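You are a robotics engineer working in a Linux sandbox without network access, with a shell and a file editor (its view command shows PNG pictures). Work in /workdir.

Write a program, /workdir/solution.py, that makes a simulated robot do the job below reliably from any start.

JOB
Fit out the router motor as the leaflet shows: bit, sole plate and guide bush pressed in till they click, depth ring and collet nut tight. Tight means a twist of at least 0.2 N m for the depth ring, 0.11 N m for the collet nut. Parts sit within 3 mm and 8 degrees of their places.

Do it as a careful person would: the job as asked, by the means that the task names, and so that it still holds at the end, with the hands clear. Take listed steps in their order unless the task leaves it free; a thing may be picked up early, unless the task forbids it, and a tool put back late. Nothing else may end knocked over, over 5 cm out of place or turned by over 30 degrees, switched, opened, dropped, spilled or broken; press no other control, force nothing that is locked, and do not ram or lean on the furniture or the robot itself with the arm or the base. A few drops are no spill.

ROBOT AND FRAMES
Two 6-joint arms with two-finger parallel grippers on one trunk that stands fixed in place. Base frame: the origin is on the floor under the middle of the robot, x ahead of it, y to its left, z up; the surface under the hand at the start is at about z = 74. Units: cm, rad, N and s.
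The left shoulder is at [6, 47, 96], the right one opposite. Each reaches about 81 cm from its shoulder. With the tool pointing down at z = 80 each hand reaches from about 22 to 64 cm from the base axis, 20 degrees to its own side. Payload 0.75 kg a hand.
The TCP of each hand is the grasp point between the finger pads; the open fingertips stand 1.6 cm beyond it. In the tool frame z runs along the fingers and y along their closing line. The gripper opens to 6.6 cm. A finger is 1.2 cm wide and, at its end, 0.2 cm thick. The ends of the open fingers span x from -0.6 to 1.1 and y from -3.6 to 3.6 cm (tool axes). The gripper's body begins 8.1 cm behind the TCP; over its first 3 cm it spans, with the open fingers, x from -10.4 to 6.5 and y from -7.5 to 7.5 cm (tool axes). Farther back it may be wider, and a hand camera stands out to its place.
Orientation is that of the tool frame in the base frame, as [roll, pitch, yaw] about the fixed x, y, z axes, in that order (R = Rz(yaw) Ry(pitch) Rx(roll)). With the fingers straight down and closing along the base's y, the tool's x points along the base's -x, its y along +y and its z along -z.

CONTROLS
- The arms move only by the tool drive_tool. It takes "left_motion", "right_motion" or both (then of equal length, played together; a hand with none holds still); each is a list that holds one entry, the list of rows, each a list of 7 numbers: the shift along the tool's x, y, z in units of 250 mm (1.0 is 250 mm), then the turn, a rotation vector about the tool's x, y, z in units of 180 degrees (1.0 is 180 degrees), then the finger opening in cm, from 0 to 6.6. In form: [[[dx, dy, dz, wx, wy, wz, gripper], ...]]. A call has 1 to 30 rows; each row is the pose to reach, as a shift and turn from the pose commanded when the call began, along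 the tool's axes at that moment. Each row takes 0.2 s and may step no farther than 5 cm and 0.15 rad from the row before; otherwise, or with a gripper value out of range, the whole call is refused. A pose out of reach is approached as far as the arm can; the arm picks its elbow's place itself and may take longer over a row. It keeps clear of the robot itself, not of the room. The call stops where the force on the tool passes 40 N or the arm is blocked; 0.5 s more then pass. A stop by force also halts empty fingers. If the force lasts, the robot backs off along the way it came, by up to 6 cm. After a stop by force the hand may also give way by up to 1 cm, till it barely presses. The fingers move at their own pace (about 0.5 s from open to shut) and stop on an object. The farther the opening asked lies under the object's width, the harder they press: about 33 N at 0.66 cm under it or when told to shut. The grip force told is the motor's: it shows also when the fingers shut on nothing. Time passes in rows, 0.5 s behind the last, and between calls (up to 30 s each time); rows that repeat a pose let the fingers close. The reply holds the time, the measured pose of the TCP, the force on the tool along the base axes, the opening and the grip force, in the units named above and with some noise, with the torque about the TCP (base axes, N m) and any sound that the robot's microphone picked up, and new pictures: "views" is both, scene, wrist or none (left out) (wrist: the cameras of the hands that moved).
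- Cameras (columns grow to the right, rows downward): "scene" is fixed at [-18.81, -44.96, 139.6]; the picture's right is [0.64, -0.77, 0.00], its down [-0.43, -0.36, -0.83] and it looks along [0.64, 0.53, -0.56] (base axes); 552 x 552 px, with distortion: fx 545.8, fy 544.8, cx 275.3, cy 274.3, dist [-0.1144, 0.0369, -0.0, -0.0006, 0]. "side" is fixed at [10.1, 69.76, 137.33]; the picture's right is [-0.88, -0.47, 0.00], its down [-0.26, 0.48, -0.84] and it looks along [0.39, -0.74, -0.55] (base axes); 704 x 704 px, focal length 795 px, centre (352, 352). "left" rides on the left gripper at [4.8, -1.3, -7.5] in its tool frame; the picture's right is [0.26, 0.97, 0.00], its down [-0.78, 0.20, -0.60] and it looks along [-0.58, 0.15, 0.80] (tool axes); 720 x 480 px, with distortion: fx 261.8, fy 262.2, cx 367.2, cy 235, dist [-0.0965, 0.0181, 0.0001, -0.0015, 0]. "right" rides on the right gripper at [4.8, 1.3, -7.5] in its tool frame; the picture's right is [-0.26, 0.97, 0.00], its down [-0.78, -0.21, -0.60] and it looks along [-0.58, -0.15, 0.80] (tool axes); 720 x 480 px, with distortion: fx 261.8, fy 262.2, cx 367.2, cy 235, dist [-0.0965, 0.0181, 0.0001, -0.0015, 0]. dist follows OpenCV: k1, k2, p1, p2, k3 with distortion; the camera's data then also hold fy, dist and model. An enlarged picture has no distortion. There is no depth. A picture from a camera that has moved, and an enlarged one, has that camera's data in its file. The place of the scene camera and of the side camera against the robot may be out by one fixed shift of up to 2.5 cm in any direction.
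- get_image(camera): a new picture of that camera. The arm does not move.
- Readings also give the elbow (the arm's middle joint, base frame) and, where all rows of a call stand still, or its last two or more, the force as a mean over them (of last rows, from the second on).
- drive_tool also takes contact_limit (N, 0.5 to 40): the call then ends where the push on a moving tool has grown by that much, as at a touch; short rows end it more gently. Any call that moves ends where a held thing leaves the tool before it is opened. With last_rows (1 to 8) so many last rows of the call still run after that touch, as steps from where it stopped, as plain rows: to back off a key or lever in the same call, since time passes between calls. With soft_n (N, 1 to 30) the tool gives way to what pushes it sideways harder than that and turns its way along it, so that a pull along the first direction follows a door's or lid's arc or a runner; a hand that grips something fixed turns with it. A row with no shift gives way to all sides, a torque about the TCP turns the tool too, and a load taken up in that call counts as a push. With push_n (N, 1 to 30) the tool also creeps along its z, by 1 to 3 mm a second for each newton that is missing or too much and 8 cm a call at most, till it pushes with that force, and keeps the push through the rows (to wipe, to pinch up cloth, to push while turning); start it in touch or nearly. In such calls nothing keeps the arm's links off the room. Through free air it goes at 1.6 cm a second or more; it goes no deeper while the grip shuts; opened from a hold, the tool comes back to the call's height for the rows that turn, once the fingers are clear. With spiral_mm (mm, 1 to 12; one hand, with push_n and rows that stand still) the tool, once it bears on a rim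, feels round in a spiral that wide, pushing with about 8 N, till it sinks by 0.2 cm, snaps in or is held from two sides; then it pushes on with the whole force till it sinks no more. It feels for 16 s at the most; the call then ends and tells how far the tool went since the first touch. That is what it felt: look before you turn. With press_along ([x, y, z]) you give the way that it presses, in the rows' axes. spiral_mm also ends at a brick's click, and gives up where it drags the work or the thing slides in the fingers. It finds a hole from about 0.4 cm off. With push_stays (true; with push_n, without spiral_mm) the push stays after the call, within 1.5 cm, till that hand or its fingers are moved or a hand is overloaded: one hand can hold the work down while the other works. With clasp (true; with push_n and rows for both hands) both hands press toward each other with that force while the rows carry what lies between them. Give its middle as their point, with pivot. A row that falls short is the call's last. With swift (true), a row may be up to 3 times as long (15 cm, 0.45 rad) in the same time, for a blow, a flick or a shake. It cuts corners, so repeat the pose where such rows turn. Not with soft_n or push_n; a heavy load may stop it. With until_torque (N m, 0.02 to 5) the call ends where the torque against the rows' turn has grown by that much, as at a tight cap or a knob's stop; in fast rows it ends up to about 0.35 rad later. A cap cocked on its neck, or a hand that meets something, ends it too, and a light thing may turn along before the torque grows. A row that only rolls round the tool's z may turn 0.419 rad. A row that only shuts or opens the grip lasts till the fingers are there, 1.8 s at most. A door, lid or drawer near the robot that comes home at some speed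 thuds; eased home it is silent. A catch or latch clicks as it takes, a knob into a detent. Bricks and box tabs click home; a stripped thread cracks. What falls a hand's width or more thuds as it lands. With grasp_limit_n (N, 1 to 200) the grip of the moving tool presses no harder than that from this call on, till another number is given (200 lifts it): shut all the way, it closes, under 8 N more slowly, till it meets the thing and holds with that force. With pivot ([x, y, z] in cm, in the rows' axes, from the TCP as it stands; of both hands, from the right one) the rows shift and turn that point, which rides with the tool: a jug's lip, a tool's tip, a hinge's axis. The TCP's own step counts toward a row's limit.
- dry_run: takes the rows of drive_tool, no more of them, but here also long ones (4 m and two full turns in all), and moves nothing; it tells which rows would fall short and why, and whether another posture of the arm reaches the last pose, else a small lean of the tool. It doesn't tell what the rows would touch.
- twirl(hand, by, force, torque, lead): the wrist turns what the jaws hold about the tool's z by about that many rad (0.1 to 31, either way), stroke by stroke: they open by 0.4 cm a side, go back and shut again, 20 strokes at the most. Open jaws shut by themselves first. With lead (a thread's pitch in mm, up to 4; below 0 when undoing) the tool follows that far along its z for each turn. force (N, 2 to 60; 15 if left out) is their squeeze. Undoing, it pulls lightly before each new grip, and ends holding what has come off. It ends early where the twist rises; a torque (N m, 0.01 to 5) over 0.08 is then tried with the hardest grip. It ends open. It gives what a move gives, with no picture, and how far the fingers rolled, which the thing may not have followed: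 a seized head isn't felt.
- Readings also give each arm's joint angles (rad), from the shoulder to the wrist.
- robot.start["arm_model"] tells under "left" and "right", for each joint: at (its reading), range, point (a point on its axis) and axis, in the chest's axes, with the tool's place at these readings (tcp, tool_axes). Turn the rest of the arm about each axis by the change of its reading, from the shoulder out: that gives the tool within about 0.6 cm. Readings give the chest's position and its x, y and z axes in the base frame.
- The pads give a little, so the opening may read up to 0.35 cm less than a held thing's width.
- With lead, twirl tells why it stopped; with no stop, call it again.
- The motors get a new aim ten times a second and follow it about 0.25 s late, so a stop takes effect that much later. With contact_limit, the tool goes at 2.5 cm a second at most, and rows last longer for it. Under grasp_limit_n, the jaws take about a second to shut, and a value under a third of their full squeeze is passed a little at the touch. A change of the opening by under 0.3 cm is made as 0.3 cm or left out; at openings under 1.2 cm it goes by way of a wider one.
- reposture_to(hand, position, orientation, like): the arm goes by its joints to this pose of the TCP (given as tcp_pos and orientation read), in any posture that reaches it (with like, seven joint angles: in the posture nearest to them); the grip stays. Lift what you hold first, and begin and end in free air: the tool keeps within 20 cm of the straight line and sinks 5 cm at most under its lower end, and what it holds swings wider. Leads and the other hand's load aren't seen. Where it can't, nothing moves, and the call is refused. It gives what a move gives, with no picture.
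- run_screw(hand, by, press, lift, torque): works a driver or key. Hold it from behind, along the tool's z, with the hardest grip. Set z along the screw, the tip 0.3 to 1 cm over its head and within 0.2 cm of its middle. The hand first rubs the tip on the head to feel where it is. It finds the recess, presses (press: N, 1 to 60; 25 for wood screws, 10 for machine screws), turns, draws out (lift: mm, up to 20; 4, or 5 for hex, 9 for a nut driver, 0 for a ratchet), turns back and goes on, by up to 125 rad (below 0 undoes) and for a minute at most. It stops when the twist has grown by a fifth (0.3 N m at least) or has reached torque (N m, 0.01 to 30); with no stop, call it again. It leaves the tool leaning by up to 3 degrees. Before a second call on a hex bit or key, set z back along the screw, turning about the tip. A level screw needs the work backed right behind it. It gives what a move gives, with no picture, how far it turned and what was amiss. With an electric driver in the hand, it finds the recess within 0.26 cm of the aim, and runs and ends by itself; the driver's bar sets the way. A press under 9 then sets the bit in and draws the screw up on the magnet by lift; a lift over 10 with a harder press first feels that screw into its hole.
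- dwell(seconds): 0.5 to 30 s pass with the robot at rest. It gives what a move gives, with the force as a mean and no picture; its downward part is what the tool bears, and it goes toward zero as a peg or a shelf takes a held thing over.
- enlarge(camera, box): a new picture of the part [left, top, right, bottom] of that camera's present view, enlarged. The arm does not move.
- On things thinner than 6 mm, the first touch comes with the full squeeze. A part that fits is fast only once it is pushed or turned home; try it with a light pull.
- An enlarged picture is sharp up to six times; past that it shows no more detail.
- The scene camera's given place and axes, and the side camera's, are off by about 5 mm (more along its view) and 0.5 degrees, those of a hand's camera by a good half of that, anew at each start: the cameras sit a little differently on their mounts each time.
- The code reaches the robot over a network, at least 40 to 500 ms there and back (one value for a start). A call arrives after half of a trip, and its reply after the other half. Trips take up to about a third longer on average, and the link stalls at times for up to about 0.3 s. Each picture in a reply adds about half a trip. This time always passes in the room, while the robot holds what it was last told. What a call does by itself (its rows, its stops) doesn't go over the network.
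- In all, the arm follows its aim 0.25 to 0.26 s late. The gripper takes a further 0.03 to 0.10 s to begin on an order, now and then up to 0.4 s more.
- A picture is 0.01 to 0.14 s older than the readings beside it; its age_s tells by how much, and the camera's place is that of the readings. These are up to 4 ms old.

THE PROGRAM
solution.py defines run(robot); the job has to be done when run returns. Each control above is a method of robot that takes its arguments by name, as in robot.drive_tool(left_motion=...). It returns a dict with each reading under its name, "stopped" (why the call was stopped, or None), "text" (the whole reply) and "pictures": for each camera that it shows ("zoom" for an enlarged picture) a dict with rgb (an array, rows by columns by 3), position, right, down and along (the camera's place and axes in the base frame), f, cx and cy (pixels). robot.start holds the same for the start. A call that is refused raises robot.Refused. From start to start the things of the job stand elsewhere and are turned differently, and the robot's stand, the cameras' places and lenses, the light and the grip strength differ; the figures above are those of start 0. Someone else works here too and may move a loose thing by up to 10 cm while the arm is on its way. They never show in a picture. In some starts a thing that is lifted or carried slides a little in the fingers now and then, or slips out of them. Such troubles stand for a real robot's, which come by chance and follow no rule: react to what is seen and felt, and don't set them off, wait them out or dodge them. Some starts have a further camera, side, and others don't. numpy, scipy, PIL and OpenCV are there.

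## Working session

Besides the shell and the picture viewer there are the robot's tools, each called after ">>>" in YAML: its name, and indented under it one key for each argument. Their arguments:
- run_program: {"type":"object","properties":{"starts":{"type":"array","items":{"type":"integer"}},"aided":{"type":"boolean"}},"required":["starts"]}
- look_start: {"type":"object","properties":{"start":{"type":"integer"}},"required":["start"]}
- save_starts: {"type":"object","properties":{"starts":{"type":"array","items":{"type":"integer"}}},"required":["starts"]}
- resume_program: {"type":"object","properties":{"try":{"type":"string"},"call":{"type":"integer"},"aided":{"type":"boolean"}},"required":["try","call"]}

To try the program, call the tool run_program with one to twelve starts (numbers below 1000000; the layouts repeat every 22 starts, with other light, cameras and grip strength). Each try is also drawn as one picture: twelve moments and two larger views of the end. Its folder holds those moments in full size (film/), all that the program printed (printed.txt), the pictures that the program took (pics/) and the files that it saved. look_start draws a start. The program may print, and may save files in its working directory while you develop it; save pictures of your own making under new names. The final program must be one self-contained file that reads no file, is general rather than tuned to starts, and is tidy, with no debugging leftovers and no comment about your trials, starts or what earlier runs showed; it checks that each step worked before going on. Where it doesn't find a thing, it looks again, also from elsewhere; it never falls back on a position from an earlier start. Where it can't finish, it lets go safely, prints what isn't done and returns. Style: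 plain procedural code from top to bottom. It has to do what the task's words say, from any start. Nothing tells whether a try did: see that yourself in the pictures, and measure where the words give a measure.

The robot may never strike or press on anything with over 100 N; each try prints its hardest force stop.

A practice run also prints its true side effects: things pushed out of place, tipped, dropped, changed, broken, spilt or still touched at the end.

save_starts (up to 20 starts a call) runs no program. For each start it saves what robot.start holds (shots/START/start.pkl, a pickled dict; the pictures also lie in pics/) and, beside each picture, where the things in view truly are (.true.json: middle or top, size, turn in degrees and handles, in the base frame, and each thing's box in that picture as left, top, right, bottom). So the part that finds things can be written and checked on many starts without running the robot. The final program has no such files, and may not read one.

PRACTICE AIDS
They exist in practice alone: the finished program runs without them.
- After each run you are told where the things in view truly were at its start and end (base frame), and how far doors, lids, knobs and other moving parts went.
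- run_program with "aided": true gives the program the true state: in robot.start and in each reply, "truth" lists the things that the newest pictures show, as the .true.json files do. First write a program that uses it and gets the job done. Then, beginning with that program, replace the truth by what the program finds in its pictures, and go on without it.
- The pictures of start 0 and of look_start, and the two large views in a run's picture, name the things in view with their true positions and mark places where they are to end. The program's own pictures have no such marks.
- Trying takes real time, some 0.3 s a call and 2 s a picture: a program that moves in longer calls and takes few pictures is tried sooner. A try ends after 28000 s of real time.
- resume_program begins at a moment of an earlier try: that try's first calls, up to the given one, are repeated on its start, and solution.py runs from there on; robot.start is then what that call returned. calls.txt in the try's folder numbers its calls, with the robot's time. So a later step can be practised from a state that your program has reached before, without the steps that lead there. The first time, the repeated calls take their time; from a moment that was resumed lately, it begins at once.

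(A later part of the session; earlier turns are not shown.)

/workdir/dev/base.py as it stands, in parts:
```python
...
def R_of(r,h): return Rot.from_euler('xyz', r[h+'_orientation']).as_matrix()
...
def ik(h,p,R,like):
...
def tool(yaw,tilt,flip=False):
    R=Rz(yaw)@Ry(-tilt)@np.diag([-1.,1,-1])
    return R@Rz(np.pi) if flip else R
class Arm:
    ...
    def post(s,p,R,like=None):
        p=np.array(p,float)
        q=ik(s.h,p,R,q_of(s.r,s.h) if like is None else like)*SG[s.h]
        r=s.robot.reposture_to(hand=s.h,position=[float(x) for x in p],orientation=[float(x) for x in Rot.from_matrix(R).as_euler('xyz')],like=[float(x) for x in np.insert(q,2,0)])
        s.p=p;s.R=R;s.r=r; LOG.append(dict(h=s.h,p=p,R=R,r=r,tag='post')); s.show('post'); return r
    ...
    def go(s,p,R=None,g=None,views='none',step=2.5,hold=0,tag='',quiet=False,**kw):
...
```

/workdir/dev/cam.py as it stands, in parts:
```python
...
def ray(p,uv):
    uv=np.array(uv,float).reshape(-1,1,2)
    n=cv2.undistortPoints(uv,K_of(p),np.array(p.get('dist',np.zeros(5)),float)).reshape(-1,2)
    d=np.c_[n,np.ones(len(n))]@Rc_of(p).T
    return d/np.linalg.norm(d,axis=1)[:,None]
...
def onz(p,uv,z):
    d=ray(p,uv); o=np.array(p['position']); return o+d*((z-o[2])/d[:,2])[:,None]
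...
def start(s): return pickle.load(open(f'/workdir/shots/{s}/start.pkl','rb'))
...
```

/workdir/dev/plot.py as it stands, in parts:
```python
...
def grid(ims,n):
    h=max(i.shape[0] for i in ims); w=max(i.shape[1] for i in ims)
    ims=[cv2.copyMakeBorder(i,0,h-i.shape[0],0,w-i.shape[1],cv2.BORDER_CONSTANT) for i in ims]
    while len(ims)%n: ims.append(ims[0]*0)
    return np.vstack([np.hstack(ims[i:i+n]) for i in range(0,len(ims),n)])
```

View /workdir/tmp/p.png

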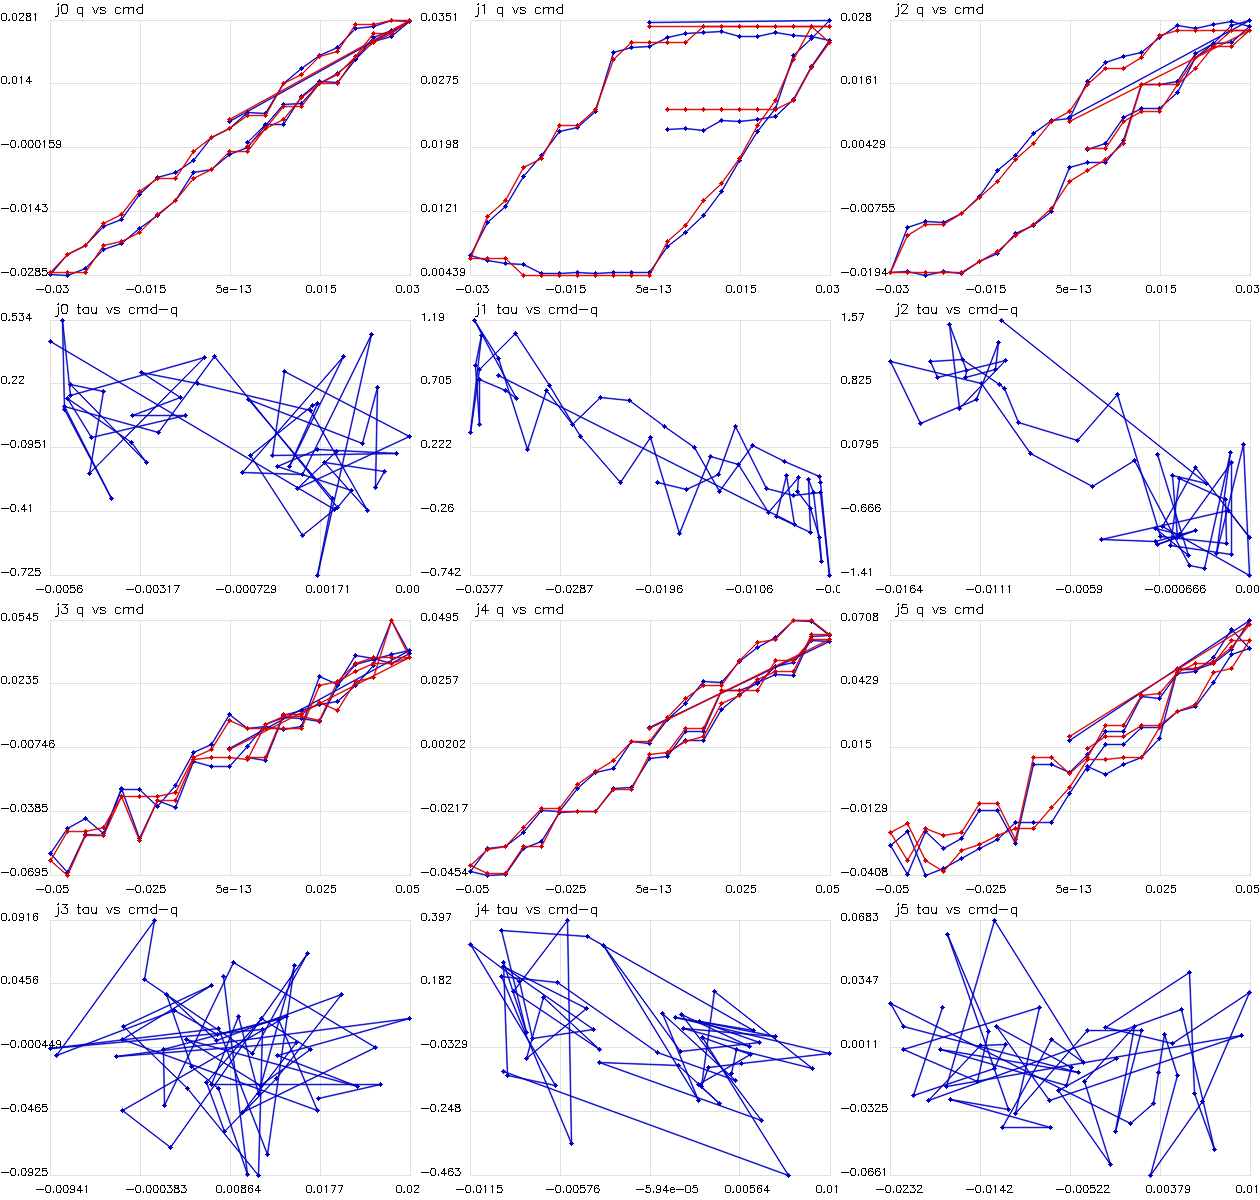

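View /workdir/tmp/g.png

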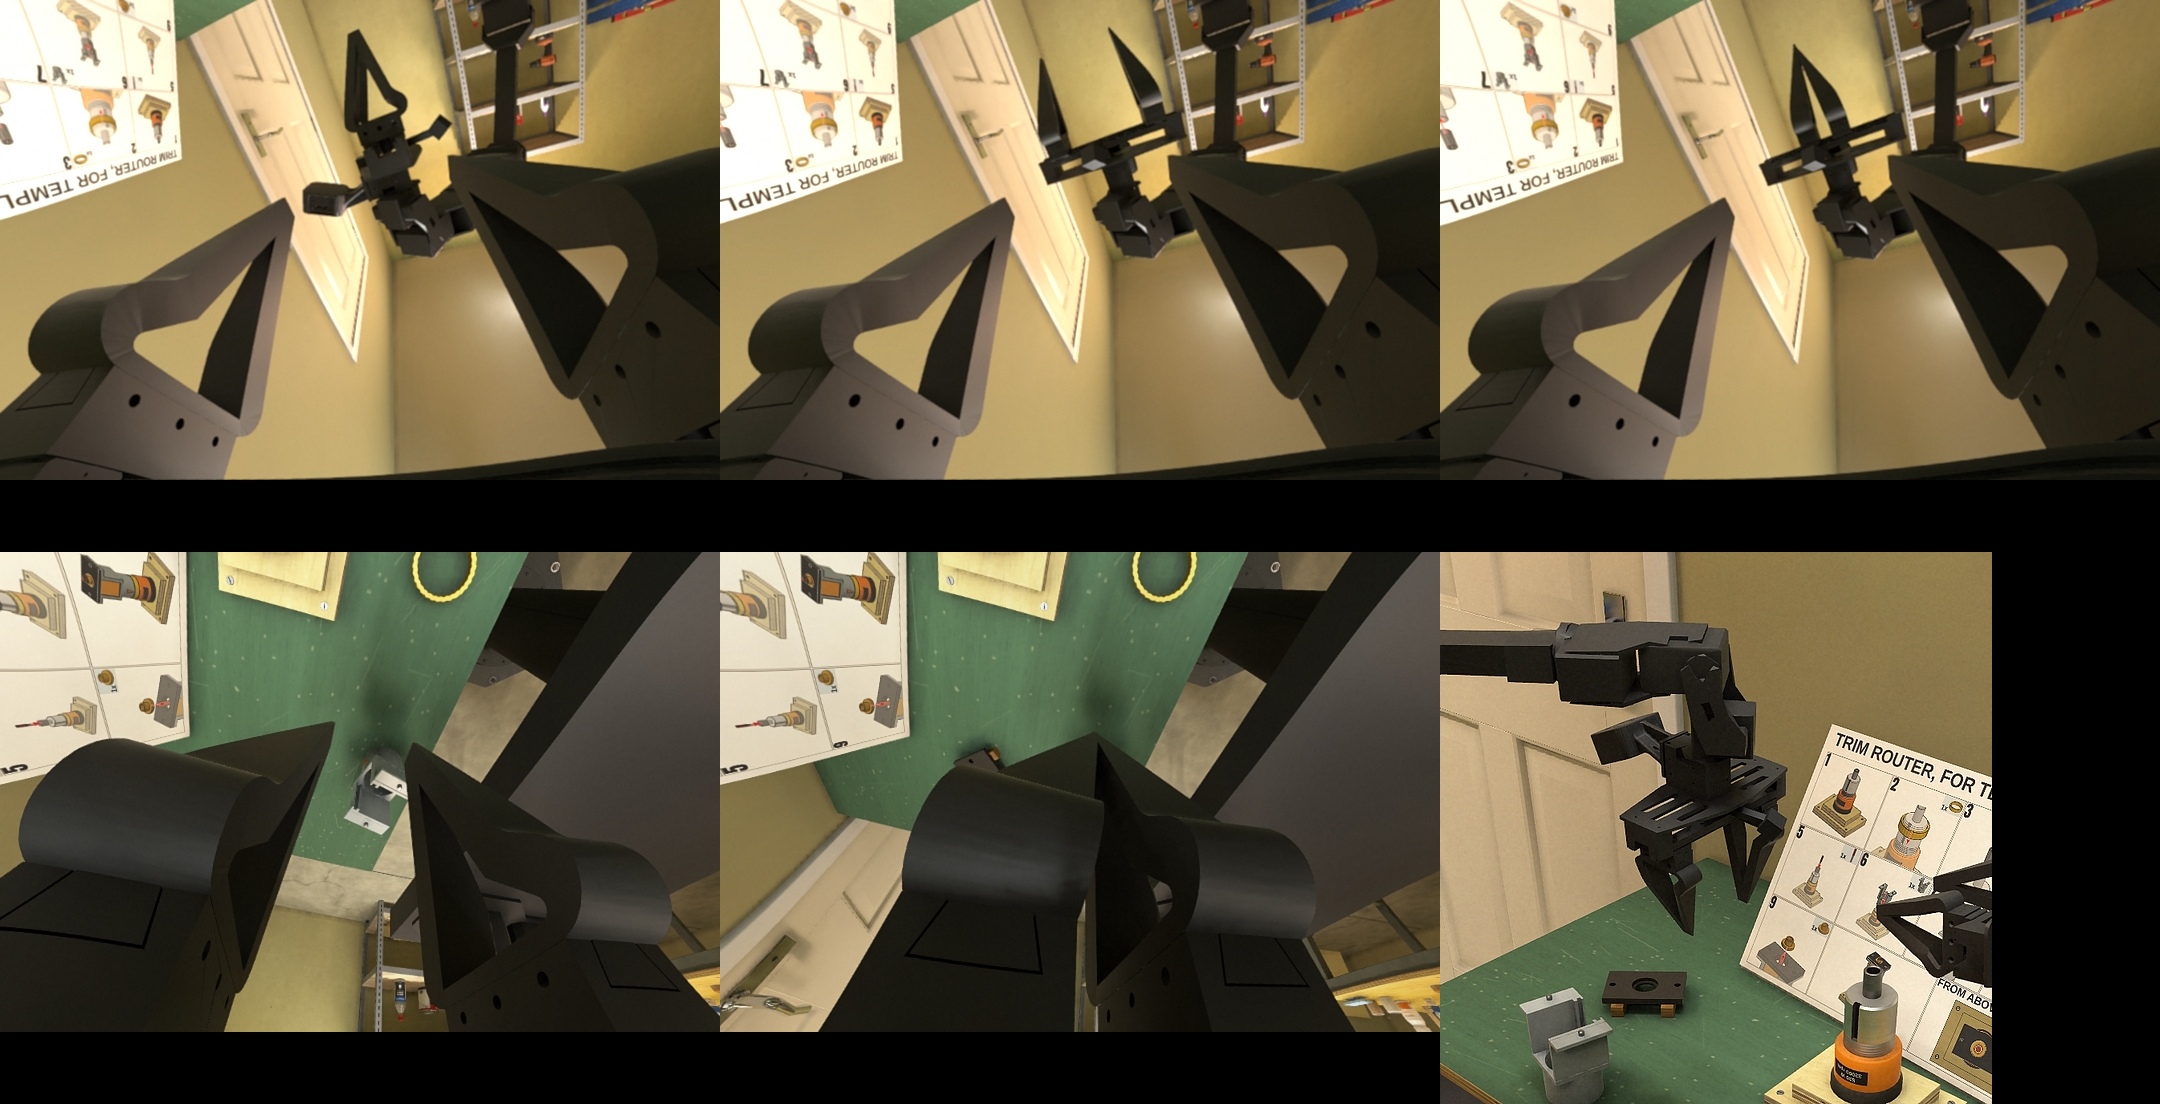

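```bash
cd /workdir; python3 -c "
import sys; sys.path.insert(0,'dev')
from cam import *
np.set_printoptions(suppress=True,precision=2)
J=lambda n:{k:(np.array(v) if isinstance(v,list) else v) for k,v in json.load(open(f'runs/003_start0/pics/{n:03d}_zoom.json')).items()}
m=J(9); b=J(10); s=J(11); k=J(12)
def hz(p,foot,uv):
    d=ray(p,uv)[0]; o=p['position']; t=((foot[:2]-o[:2])@d[:2])/(d[:2]@d[:2]); return (o+t*d)[2]
B=onz(m,[(70,565),(392,681),(599,408)],74); print(B, np.linalg.norm(B[0]-B[1]),np.linalg.norm(B[2]-B[1]), np.degrees(np.arctan2(*(B[0]-B[1])[1::-1])))
print([hz(m,f,uv) for f,uv in zip(B,[(70,525),(393,640),(600,369)])])
U=onz(m,[(143,494),(389,577),(536,392)],75.5); print(U,np.linalg.norm(U[0]-U[1]),np.linalg.norm(U[2]-U[1]))
print([hz(m,f,uv) for f,uv in zip(U,[(141,455),(389,537),(537,352)])])
S=onz(m,[(116,516),(375,606),(558,375)],75.5);print(S,np.linalg.norm(S[0]-S[1]),np.linalg.norm(S[2]-S[1]))
c=(B[0]+B[2])/2; print('c',c)
for n,v,w in (('spindle top',70,56),('barrel top',142,152),('orange top',290,194),('orange bottom',372,194),('black bottom',405,208)):
    z=hz(m,c,(343,v)); dist=(np.r_[c[:2],z]-m['position'])@m['along']; print(n,z,w/m['f']*dist)
"

```

```text
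[[53.38  8.52 74.  ]
 [41.46  8.49 74.  ]
 [41.47 -7.41 74.  ]] 11.91958946841501 15.89370019647628 0.14172917792961182
[np.float64(75.68893399919018), np.float64(75.70458126203275), np.float64(75.71000059389503)]
[[52.16  5.79 75.5 ]
 [43.03  5.69 75.5 ]
 [43.03 -5.39 75.5 ]] 9.13544710440101 11.073772658414969
[np.float64(77.14060850184673), np.float64(77.15421547729645), np.float64(77.2203254675263)]
[[52.35  7.18 75.5 ]
 [42.78  7.13 75.5 ]
 [42.77 -6.64 75.5 ]] 9.573896913239164 13.771590769275633
c [47.42  0.56 74.  ]
spindle top 90.41760327720982 1.7391170267065041
barrel top 87.77504087118979 4.795143726550592
orange top 82.07170091847114 6.325841771801578
orange bottom 78.74354671033603 6.445891006822234
black bottom 77.36824769521476 6.964246525584109
```

```bash
cd /workdir; cat >> dev/base.py <<'EOF'
QLO=np.array([-3.05,-1.81,0.04,-3.05,-1.83,-3.05]); QHI=np.array([3.05,1.22,3.1,3.05,2.19,3.05])
def box_for(pic,h,r,X,rad):
    # picture box around point X (base frame) of radius rad for hand h at reading r
    R=R_of(r,h); p=np.array(r[h+'_tcp_pos'])
    s=pic; R0=R_of(START,h); p0=np.array(START[h+'_tcp_pos'])
    Rc=R@R0.T@np.array([s['right'],s['down'],s['along']]).T; c=p+R@R0.T@(s['position']-p0)
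    x=Rc.T@(np.array(X,float)-c)
    K=np.array([[s['f'],0,s['cx']],[0,s['fy'],s['cy']],[0,0,1]])
    u=cv2.projectPoints(x[None],np.zeros(3),np.zeros(3),K,s['dist'])[0].ravel()
    hh=float(np.clip(s['f']*rad/x[2],40,240)); u=np.clip(u,hh,[720-hh,480-hh])
    return [int(u[0]-hh),int(u[1]-hh),int(u[0]+hh),int(u[1]+hh)]
EOF
cat > dev/exp3.py <<'EOF'
def run(robot):
    global START
    START=robot.start
    A={'left':Arm(robot,'left'),'right':Arm(robot,'right')}
    park={'left':([30,30,104],tool(0,0)),'right':([30,-30,104],tool(0,0))}
    A['right'].post(*park['right'])
    sd=robot.start['pictures']['side']; L=A['left']
    p=np.array([34,8,103.]); v=p-sd['position']; v/=np.linalg.norm(v)
    z=np.array([0,0,-1.]); z-=v*(z@v); z/=np.linalg.norm(z)
    shots=[]
    def zoomside(X,rad):
        x=np.array([sd['right'],sd['down'],sd['along']])@(X-sd['position']); u=sd['f']*x[:2]/x[2]+352; hh=sd['f']*rad/x[2]
        r=robot.enlarge(camera='side',box=[int(u[0]-hh),int(u[1]-hh),int(u[0]+hh),int(u[1]+hh)])
        shots.append(dict(h='side',pic=r['pictures']['zoom'],r=L.r,tag='grip'))
    for R,g in ((np.array([np.cross(-v,z),-v,z]).T,6.6),(np.array([-v,np.cross(z,-v),z]).T,6.6),(np.array([-v,np.cross(z,-v),z]).T,0)):
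        L.post(p,R); L.go(p,g=g,hold=4); zoomside(p-7*z,12); zoomside(p-2.5*z,5.5)
    L.go(p,g=6.6,hold=3)
    pickle.dump(shots,open('grip.pkl','wb'))
    shots=[]
    def view(h,X,yaw,tilt,d,rad,tag,flip=False):
        a=A[h]; R=tool(yaw*D,tilt*D,flip); p=np.array(X,float)-d*R[:,2]
        q=ik(h,p,R,np.array([0,0,1.5,0,1,0.]))
        if q is None or q[2]<0.55 or (q<QLO).any() or (q>QHI).any(): print('skip',h,tag,yaw,tilt,d); return
        top=max(p[2],a.p[2],99)
        try:
            if a.p[2]<top-1: a.go([a.p[0],a.p[1],top],quiet=True)
            pp=np.r_[p[:2],top]; qq=ik(h,pp,R,q)
            if qq is None or qq[2]<0.4: pp=pp-6*np.r_[np.cos(qq[0] if qq is not None else q[0]),np.sin(q[0]),0]
            a.post(pp,R,q); r=a.go(p,hold=1,tag=tag)
        except robot.Refused as e:
            print('refused',e); return
        z=robot.enlarge(camera=h,box=box_for(robot.start['pictures'][h],h,r,X,rad))
        shots.append(dict(h=h,pic=z['pictures']['zoom'],r=r,tag=tag,X=X))
    M=[47.4,0.5,82]
    for h,sg in (('left',-1),('right',1)):
        for yaw,tilt,d in ((45,30,20),(45,50,16),(45,70,16),(20,35,20),(0,55,18),(-15,70,20),(70,40,20),(90,60,20),(80,75,18),(45,45,28),(30,25,24),(60,60,24)):
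            view(h,M,sg*yaw,tilt,d,12,'jig')
        view(h,[47.4,0.5,88],sg*45,40,6,4.5,'motor'); view(h,[47.4,0.5,85],sg*20,70,7,6,'motor')
        if h=='left':
            for yaw,tilt in ((0,0),(-16,40),(-60,50),(-100,50),(-150,35),(50,30)):
                view(h,[31.2,23.5,79.5],yaw,tilt,12,7.5,'base')
            for yaw,tilt in ((0,0),(-51,40),(30,40)):
                view(h,[47.4,30.1,75.8],yaw,tilt,9,6.5,'sole')
            for yaw,tilt in ((-50,0),(-60,45)):
                view(h,[32.5,-0.5,74.7],yaw,tilt,7,4.5,'ring')
            a=A[h]; a.go([a.p[0],a.p[1],100]); a.post(*park[h])
        else:
            for n,X in (('nut',[33.2,-14.2,75.1]),('bush',[31.4,-26.1,74.7]),('collet',[40.4,-30.8,75.3])):
                for yaw,tilt in ((30,0),(30,45)): view(h,X,yaw,tilt,5,2.8,n)
            for yaw,tilt in ((0,10),(0,50),(80,45)): view(h,[47.2,-21,77],yaw,tilt,12,9,'block')
            view(h,[47.2,-22,78],0,50,6,5,'block')
    pickle.dump(shots,open('shots.pkl','wb'))
EOF
cat dev/base.py dev/exp3.py > solution.py
```

```text
(no output)
```

>>> run_program:
  starts: [0]

```text
start 0: the program crashed; ended at 1 s after 1 calls; force stops 0; side effects: none; picture: runs/007_start0/film.png
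truly, at the start (base frame, cm): collet middle [40.4, -30.8, 75.3], turned -179.0 degrees; router base middle [31.2, 23.5, 78.8], turned 74.0 degrees; chip shield middle [47.0, -24.8, 76.9], turned -3.0 degrees; depth ring middle [32.5, -0.5, 74.7], turned 117.0 degrees; collet nut middle [33.2, -14.2, 75.1], turned -5.0 degrees; template bit middle [47.2, -19.7, 77.6], turned -93.0 degrees; sole plate middle [47.4, 30.1, 75.8], turned -51.0 degrees; guide bush middle [31.4, -26.1, 74.7], turned -121.0 degrees; collet block middle [47.2, -19.7, 74.9], turned -93.0 degrees; leaflet middle [67.1, 4.9, 87.3], turned -96.0 degrees; sole rest middle [47.4, 30.1, 74.7], turned -51.0 degrees
truly, at the end (base frame, cm): collet middle [40.4, -30.8, 75.3], turned -179.0 degrees; router base middle [31.2, 23.5, 78.8], turned 74.0 degrees; chip shield middle [47.0, -24.8, 76.9], turned -3.0 degrees; depth ring middle [32.5, -0.5, 74.7], turned 117.0 degrees; collet nut middle [33.2, -14.2, 75.1], turned -5.0 degrees; template bit middle [47.2, -19.7, 77.6], turned -93.0 degrees; sole plate middle [47.4, 30.1, 75.8], turned -51.0 degrees; guide bush middle [31.4, -26.1, 74.7], turned -121.0 degrees; collet block middle [47.2, -19.7, 74.9], turned -93.0 degrees; leaflet middle [67.1, 4.9, 87.3], turned -96.0 degrees; sole rest middle [47.4, 30.1, 74.7], turned -51.0 degrees
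post right cmd [ 30. -30. 104.] err [ 0.26  0.01 -0.7 ] [-1.07  1.37  0.1 ] F [3.1, 0.9, 0.6] [-0.07, 0.06, 0.04] None t 1.2 []
Traceback (most recent call last):
  File "solution.py", line 88, in run
    L.post(p,R); L.go(p,g=g,hold=4); zoomside(p-7*z,12); zoomside(p-2.5*z,5.5)
    ~~~~~~^^^^^
  File "solution.py", line 43, in post
    q=ik(s.h,p,R,q_of(s.r,s.h) if like is None else like)*SG[s.h]
      ~~~~~~~~~~~~~~~~~~~~~~~~~~~~~~~~~~~~~~~~~~~~~~~~~~~^~~~~~~~
TypeError: unsupported operand type(s) for *: 'NoneType' and 'float'
```

```bash
cd /workdir; d=$(ls -d runs/* | tail -1); echo $d; grep -E "skip|refus|Trace|Error" $d/printed.txt; python3 -c "
import sys; sys.path.insert(0,'dev')
from base import *; from plot import *
G=pickle.load(open('$d/grip.pkl','rb'))
cv2.imwrite('tmp/g.png',grid([G[i]['pic']['rgb'][:,:,::-1] for i in (0,2,4,1,3,5)],3))
for g in G: print(g['pic']['f']/np.linalg.norm(g['pic']['position']-[34,8,103]))
S=pickle.load(open('$d/shots.pkl','rb'))
print([(i,s['tag'],s['pic']['rgb'].shape[:2],s['pic']['f']) for i,s in enumerate(S)])
"
```

```text
runs/007_start0
Traceback (most recent call last):
TypeError: unsupported operand type(s) for *: 'NoneType' and 'float'Traceback (most recent call last):
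  File "<string>", line 4, in <module>
    G=pickle.load(open('runs/007_start0/grip.pkl','rb'))
                  ~~~~^^^^^^^^^^^^^^^^^^^^^^^^^^^^^^^^^
FileNotFoundError: [Errno 2] No such file or directory: 'runs/007_start0/grip.pkl'
```

View /workdir/tmp/g.png

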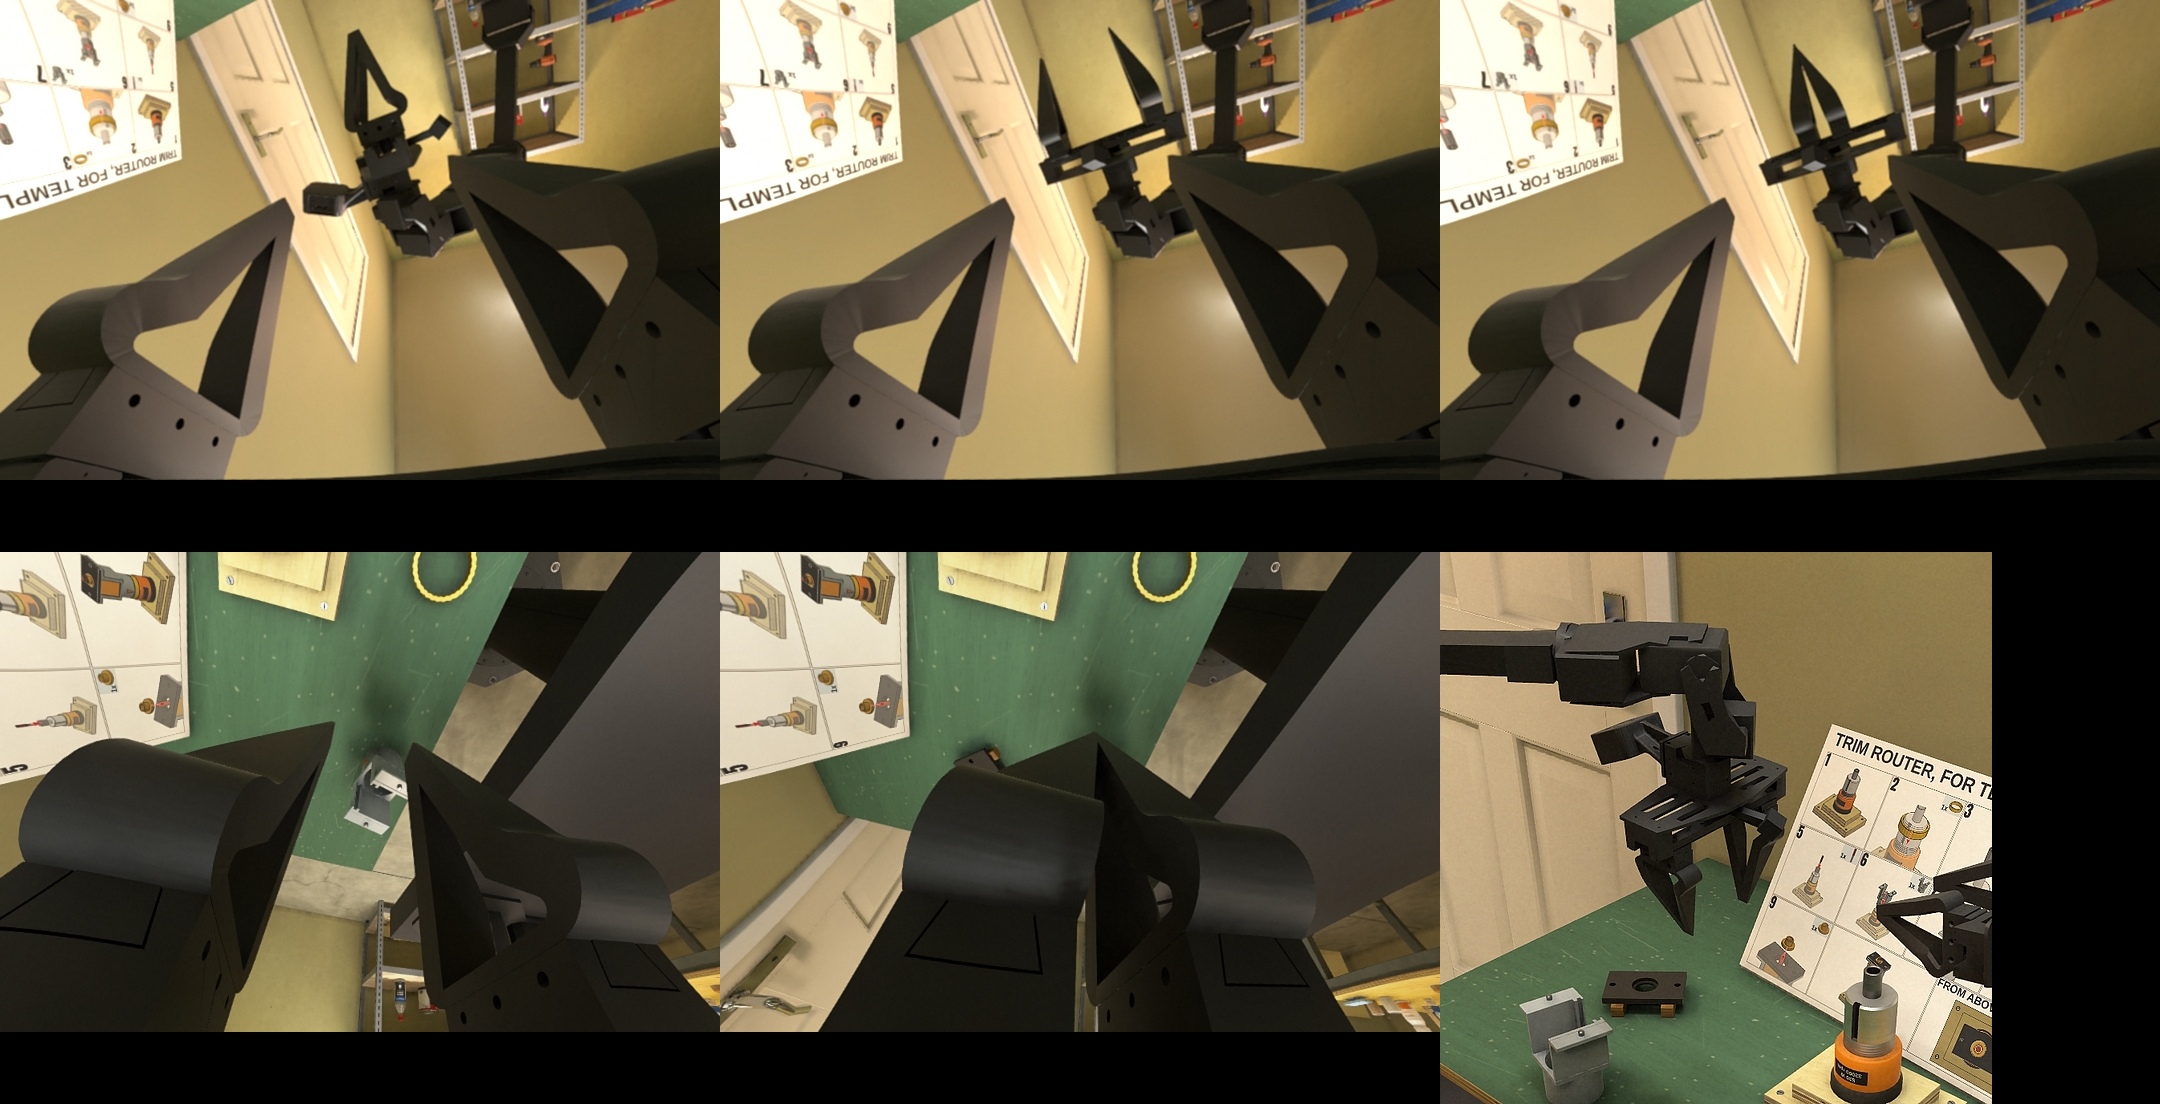

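```bash
cd /workdir; sed -i 's/p=np.array(\[34,8,103.\])/p=np.array([40,20,98.])/' dev/exp3.py; python3 -c "
import sys; sys.path.insert(0,'dev')
from base import *
p=np.array([40,20,98.]); v=p-[10.1,69.76,137.33]; v/=np.linalg.norm(v)
z=np.array([0,0,-1.]); z-=v*(z@v); z/=np.linalg.norm(z)
for R in (np.array([np.cross(-v,z),-v,z]).T,np.array([-v,np.cross(z,-v),z]).T): print(ik('left',p,R,np.array([0,0,1.5,0,1,0.])))
"; cat dev/base.py dev/exp3.py > solution.py
```

```text
[-0.744  0.709  0.873  0.187  2.128 -1.232]
[-0.744  0.709  0.873  0.187  2.128  0.338]
```

>>> run_program:
  starts: [0]

```text
start 0: the program ran to its end; ended at 331 s after 205 calls; force stops 0; side effects: none; picture: runs/008_start0/film.png
truly, at the start (base frame, cm): collet middle [40.4, -30.8, 75.3], turned -179.0 degrees; router base middle [31.2, 23.5, 78.8], turned 74.0 degrees; chip shield middle [47.0, -24.8, 76.9], turned -3.0 degrees; depth ring middle [32.5, -0.5, 74.7], turned 117.0 degrees; collet nut middle [33.2, -14.2, 75.1], turned -5.0 degrees; template bit middle [47.2, -19.7, 77.6], turned -93.0 degrees; sole plate middle [47.4, 30.1, 75.8], turned -51.0 degrees; guide bush middle [31.4, -26.1, 74.7], turned -121.0 degrees; collet block middle [47.2, -19.7, 74.9], turned -93.0 degrees; leaflet middle [67.1, 4.9, 87.3], turned -96.0 degrees; sole rest middle [47.4, 30.1, 74.7], turned -51.0 degrees
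truly, at the end (base frame, cm): collet middle [40.4, -30.8, 75.3], turned -179.0 degrees; router base middle [31.2, 23.5, 78.8], turned 74.0 degrees; chip shield middle [47.0, -24.8, 76.9], turned -3.0 degrees; depth ring middle [32.5, -0.5, 74.7], turned 117.0 degrees; collet nut middle [33.2, -14.2, 75.1], turned -5.0 degrees; template bit middle [47.2, -19.7, 77.6], turned -93.0 degrees; sole plate middle [47.4, 30.1, 75.8], turned -51.0 degrees; guide bush middle [31.4, -26.1, 74.7], turned -121.0 degrees; collet block middle [47.2, -19.7, 74.9], turned -93.0 degrees; sole rest middle [47.4, 30.1, 74.7], turned -51.0 degrees; leaflet middle [67.1, 4.9, 87.3], turned -96.0 degrees
, 0.07] None t 259.8 []
nut right cmd [ 30.14 -15.97  78.64] err [-0.19 -0.32 -0.2 ] [-0.47  0.68 -0.18] F [-0.4, -1.7, 2.1] [-0.02, 0.08, 0.01] None t 263.2 []
post right cmd [ 31.4 -26.1  99. ] err [-0.31 -0.1  -0.41] [-0.08  0.55  0.4 ] F [-2.5, -1.7, -1.4] [0.05, -0.05, -0.02] None t 270.0 []
bush right cmd [ 31.4 -26.1  79.7] err [-0.1  -0.09  0.05] [ 0.02  0.14 -0.17] F [1.0, 1.8, 1.1] [-0.02, 0.1, -0.05] None t 273.2 []
post right cmd [ 28.34 -27.87  99.  ] err [ 0.08 -0.11 -0.52] [-0.88  0.98 -0.26] F [1.5, 2.0, 1.1] [-0.07, 0.05, -0.04] None t 278.1 []
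bush right cmd [ 28.34 -27.87  78.24] err [-0.11 -0.1   1.72] [-0.93  0.01  0.3 ] F [0.5, -0.5, 2.4] [-0.08, 0.06, 0.05] None t 280.9 [('right hand out of reach, approached as far as the arm can', 'row 11 (row 11: joint 6 at its end (1 is at the shoulder); short by 0.7 cm and 0.0 rad)')]
post right cmd [ 40.4 -30.8  99. ] err [-0.36 -0.13 -0.53] [-0.39  0.5  -0.06] F [-3.4, -2.0, -1.6] [0.03, -0.05, -0.04] None t 286.0 []
collet right cmd [ 40.4 -30.8  80.3] err [ 0.06 -0.01 -0.06] [-0.04  0.11 -0.  ] F [0.3, 0.6, 1.4] [-0.1, 0.06, 0.02] None t 289.2 []
post right cmd [ 37.34 -32.57  99.  ] err [-0.06  0.13 -0.75] [-0.45  1.49  0.23] F [2.4, 1.1, 0.8] [-0.03, 0.07, 0.03] None t 294.3 []
collet right cmd [ 37.34 -32.57  78.84] err [-0.31 -0.15 -0.09] [0.13 1.22 0.19] F [-1.8, -0.4, 2.0] [-0.04, 0.09, 0.01] None t 298.0 []
post right cmd [ 45.12 -21.    99.  ] err [-0.2  -0.27 -0.64] [-0.2   0.83  0.17] F [-2.8, -3.2, -1.7] [0.09, -0.07, 0.02] None t 303.6 []
block right cmd [ 45.12 -21.    88.82] err [-0.07  0.03 -0.07] [ 0.09  0.32 -0.02] F [0.9, 0.8, 2.4] [-0.05, 0.12, -0.02] None t 305.8 []
post right cmd [ 38.01 -21.    99.  ] err [ 0.15  0.12 -1.13] [-0.85  1.01 -0.09] F [3.0, 3.2, -0.6] [0.06, -0.02, 0.09] None t 311.2 []
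block right cmd [ 38.01 -21.    84.71] err [ 0.04 -0.06  0.07] [ 0.02  0.1  -0.47] F [1.6, 0.6, 1.7] [-0.05, -0.04, -0.07] None t 313.8 []
post right cmd [ 45.73 -29.36  99.  ] err [-0.34  0.04 -0.58] [-0.19  0.68 -0.21] F [-2.3, 0.2, -0.3] [-0.01, -0.06, -0.07] None t 319.3 []
block right cmd [ 45.73 -29.36  85.49] err [-0.05 -0.02 -0.09] [-0.03 -0.06  0.24] F [1.3, 0.8, 1.5] [0.02, 0.03, 0.08] None t 321.9 []
post right cmd [ 42.6 -22.   99. ] err [ 0.17  0.12 -1.37] [-1.27  1.28  0.01] F [3.1, 2.9, -0.8] [0.01, -0.04, 0.11] None t 327.4 []
block right cmd [ 42.6  -22.    81.86] err [-0.    0.09 -0.11] [ 0.06  0.38 -0.02] F [0.1, 0.6, 1.2] [0.03, 0.12, 0.01] None t 330.4 []
```

```bash
cd /workdir; d=$(ls -d runs/* | tail -1); echo $d; grep -E "skip|refus|Trace|Error" $d/printed.txt; rm tmp/g.png; python3 -c "
import sys; sys.path.insert(0,'dev')
from base import *; from plot import *
G=pickle.load(open('$d/grip.pkl','rb'))
cv2.imwrite('tmp/g.png',grid([(255*(G[i]['pic']['rgb'][:,:,::-1]/255.)**0.6).astype(np.uint8) for i in (0,2,4,1,3,5)],3))
for g in G: print(g['pic']['f']/((np.array([40,20,98.])-g['pic']['position'])@g['pic']['along']))
S=pickle.load(open('$d/shots.pkl','rb'))
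print([(i,s['tag'],s['pic']['rgb'].shape[:2],s['pic']['f']) for i,s in enumerate(S)])
"
```

```text
runs/008_start0
29.37521826011307
63.921365784326525
29.37521826011307
63.921365784326525
29.37521826011307
63.921365784326525
[(0, 'jig', (482, 720), 449.7), (1, 'jig', (482, 720), 397.5), (2, 'jig', (482, 720), 403.1), (3, 'jig', (482, 720), 458.8), (4, 'jig', (482, 720), 430.2), (5, 'jig', (482, 720), 456.9), (6, 'jig', (482, 720), 458.0), (7, 'jig', (482, 720), 459.6), (8, 'jig', (482, 720), 437.4), (9, 'jig', (482, 720), 574.0), (10, 'jig', (482, 720), 513.6), (11, 'jig', (482, 720), 513.2), (12, 'motor', (482, 720), 713.7), (13, 'motor', (482, 720), 561.5), (14, 'base', (482, 720), 556.6), (15, 'base', (482, 720), 549.2), (16, 'base', (482, 720), 550.1), (17, 'base', (482, 720), 553.1), (18, 'base', (482, 720), 556.6), (19, 'base', (482, 720), 550.6), (20, 'sole', (482, 720), 562.2), (21, 'sole', (482, 720), 555.4), (22, 'sole', (482, 720), 559.6), (23, 'ring', (482, 720), 737.3), (24, 'ring', (482, 720), 750.1), (25, 'jig', (482, 720), 459.6), (26, 'jig', (482, 720), 399.4), (27, 'jig', (482, 720), 401.0), (28, 'jig', (482, 720), 458.9), (29, 'jig', (482, 720), 428.9), (30, 'jig', (482, 720), 457.2), (31, 'jig', (482, 720), 459.6), (32, 'jig', (482, 720), 461.5), (33, 'jig', (482, 720), 439.2), (34, 'jig', (482, 720), 572.8), (35, 'jig', (482, 720), 512.0), (36, 'jig', (482, 720), 515.0), (37, 'motor', (482, 720), 703.9), (38, 'motor', (482, 720), 563.1), (39, 'nut', (482, 720), 1086.4), (40, 'nut', (482, 720), 1108.0), (41, 'bush', (482, 720), 1096.2), (42, 'bush', (482, 720), 1102.6), (43, 'collet', (482, 720), 1075.1), (44, 'collet', (482, 720), 1119.1), (45, 'block', (482, 720), 456.8), (46, 'block', (482, 720), 451.0), (47, 'block', (482, 720), 456.4), (48, 'block',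 (482, 720), 633.2)]
```

```bash
cd /workdir; python3 -c "
import sys; sys.path.insert(0,'dev')
from base import *; from plot import *
S=pickle.load(open('runs/008_start0/shots.pkl','rb'))
f=lambda i:cv2.putText(S[i]['pic']['rgb'][::-1,::-1,::-1].copy()[:,60:660],str(i),(10,30),0,1,(255,255,255),2)
cv2.imwrite('tmp/a.png',grid([f(i) for i in (1,12,13,14,16,17,19,21,24,40,42,44)],3))
"
```

```text
(no output)
```

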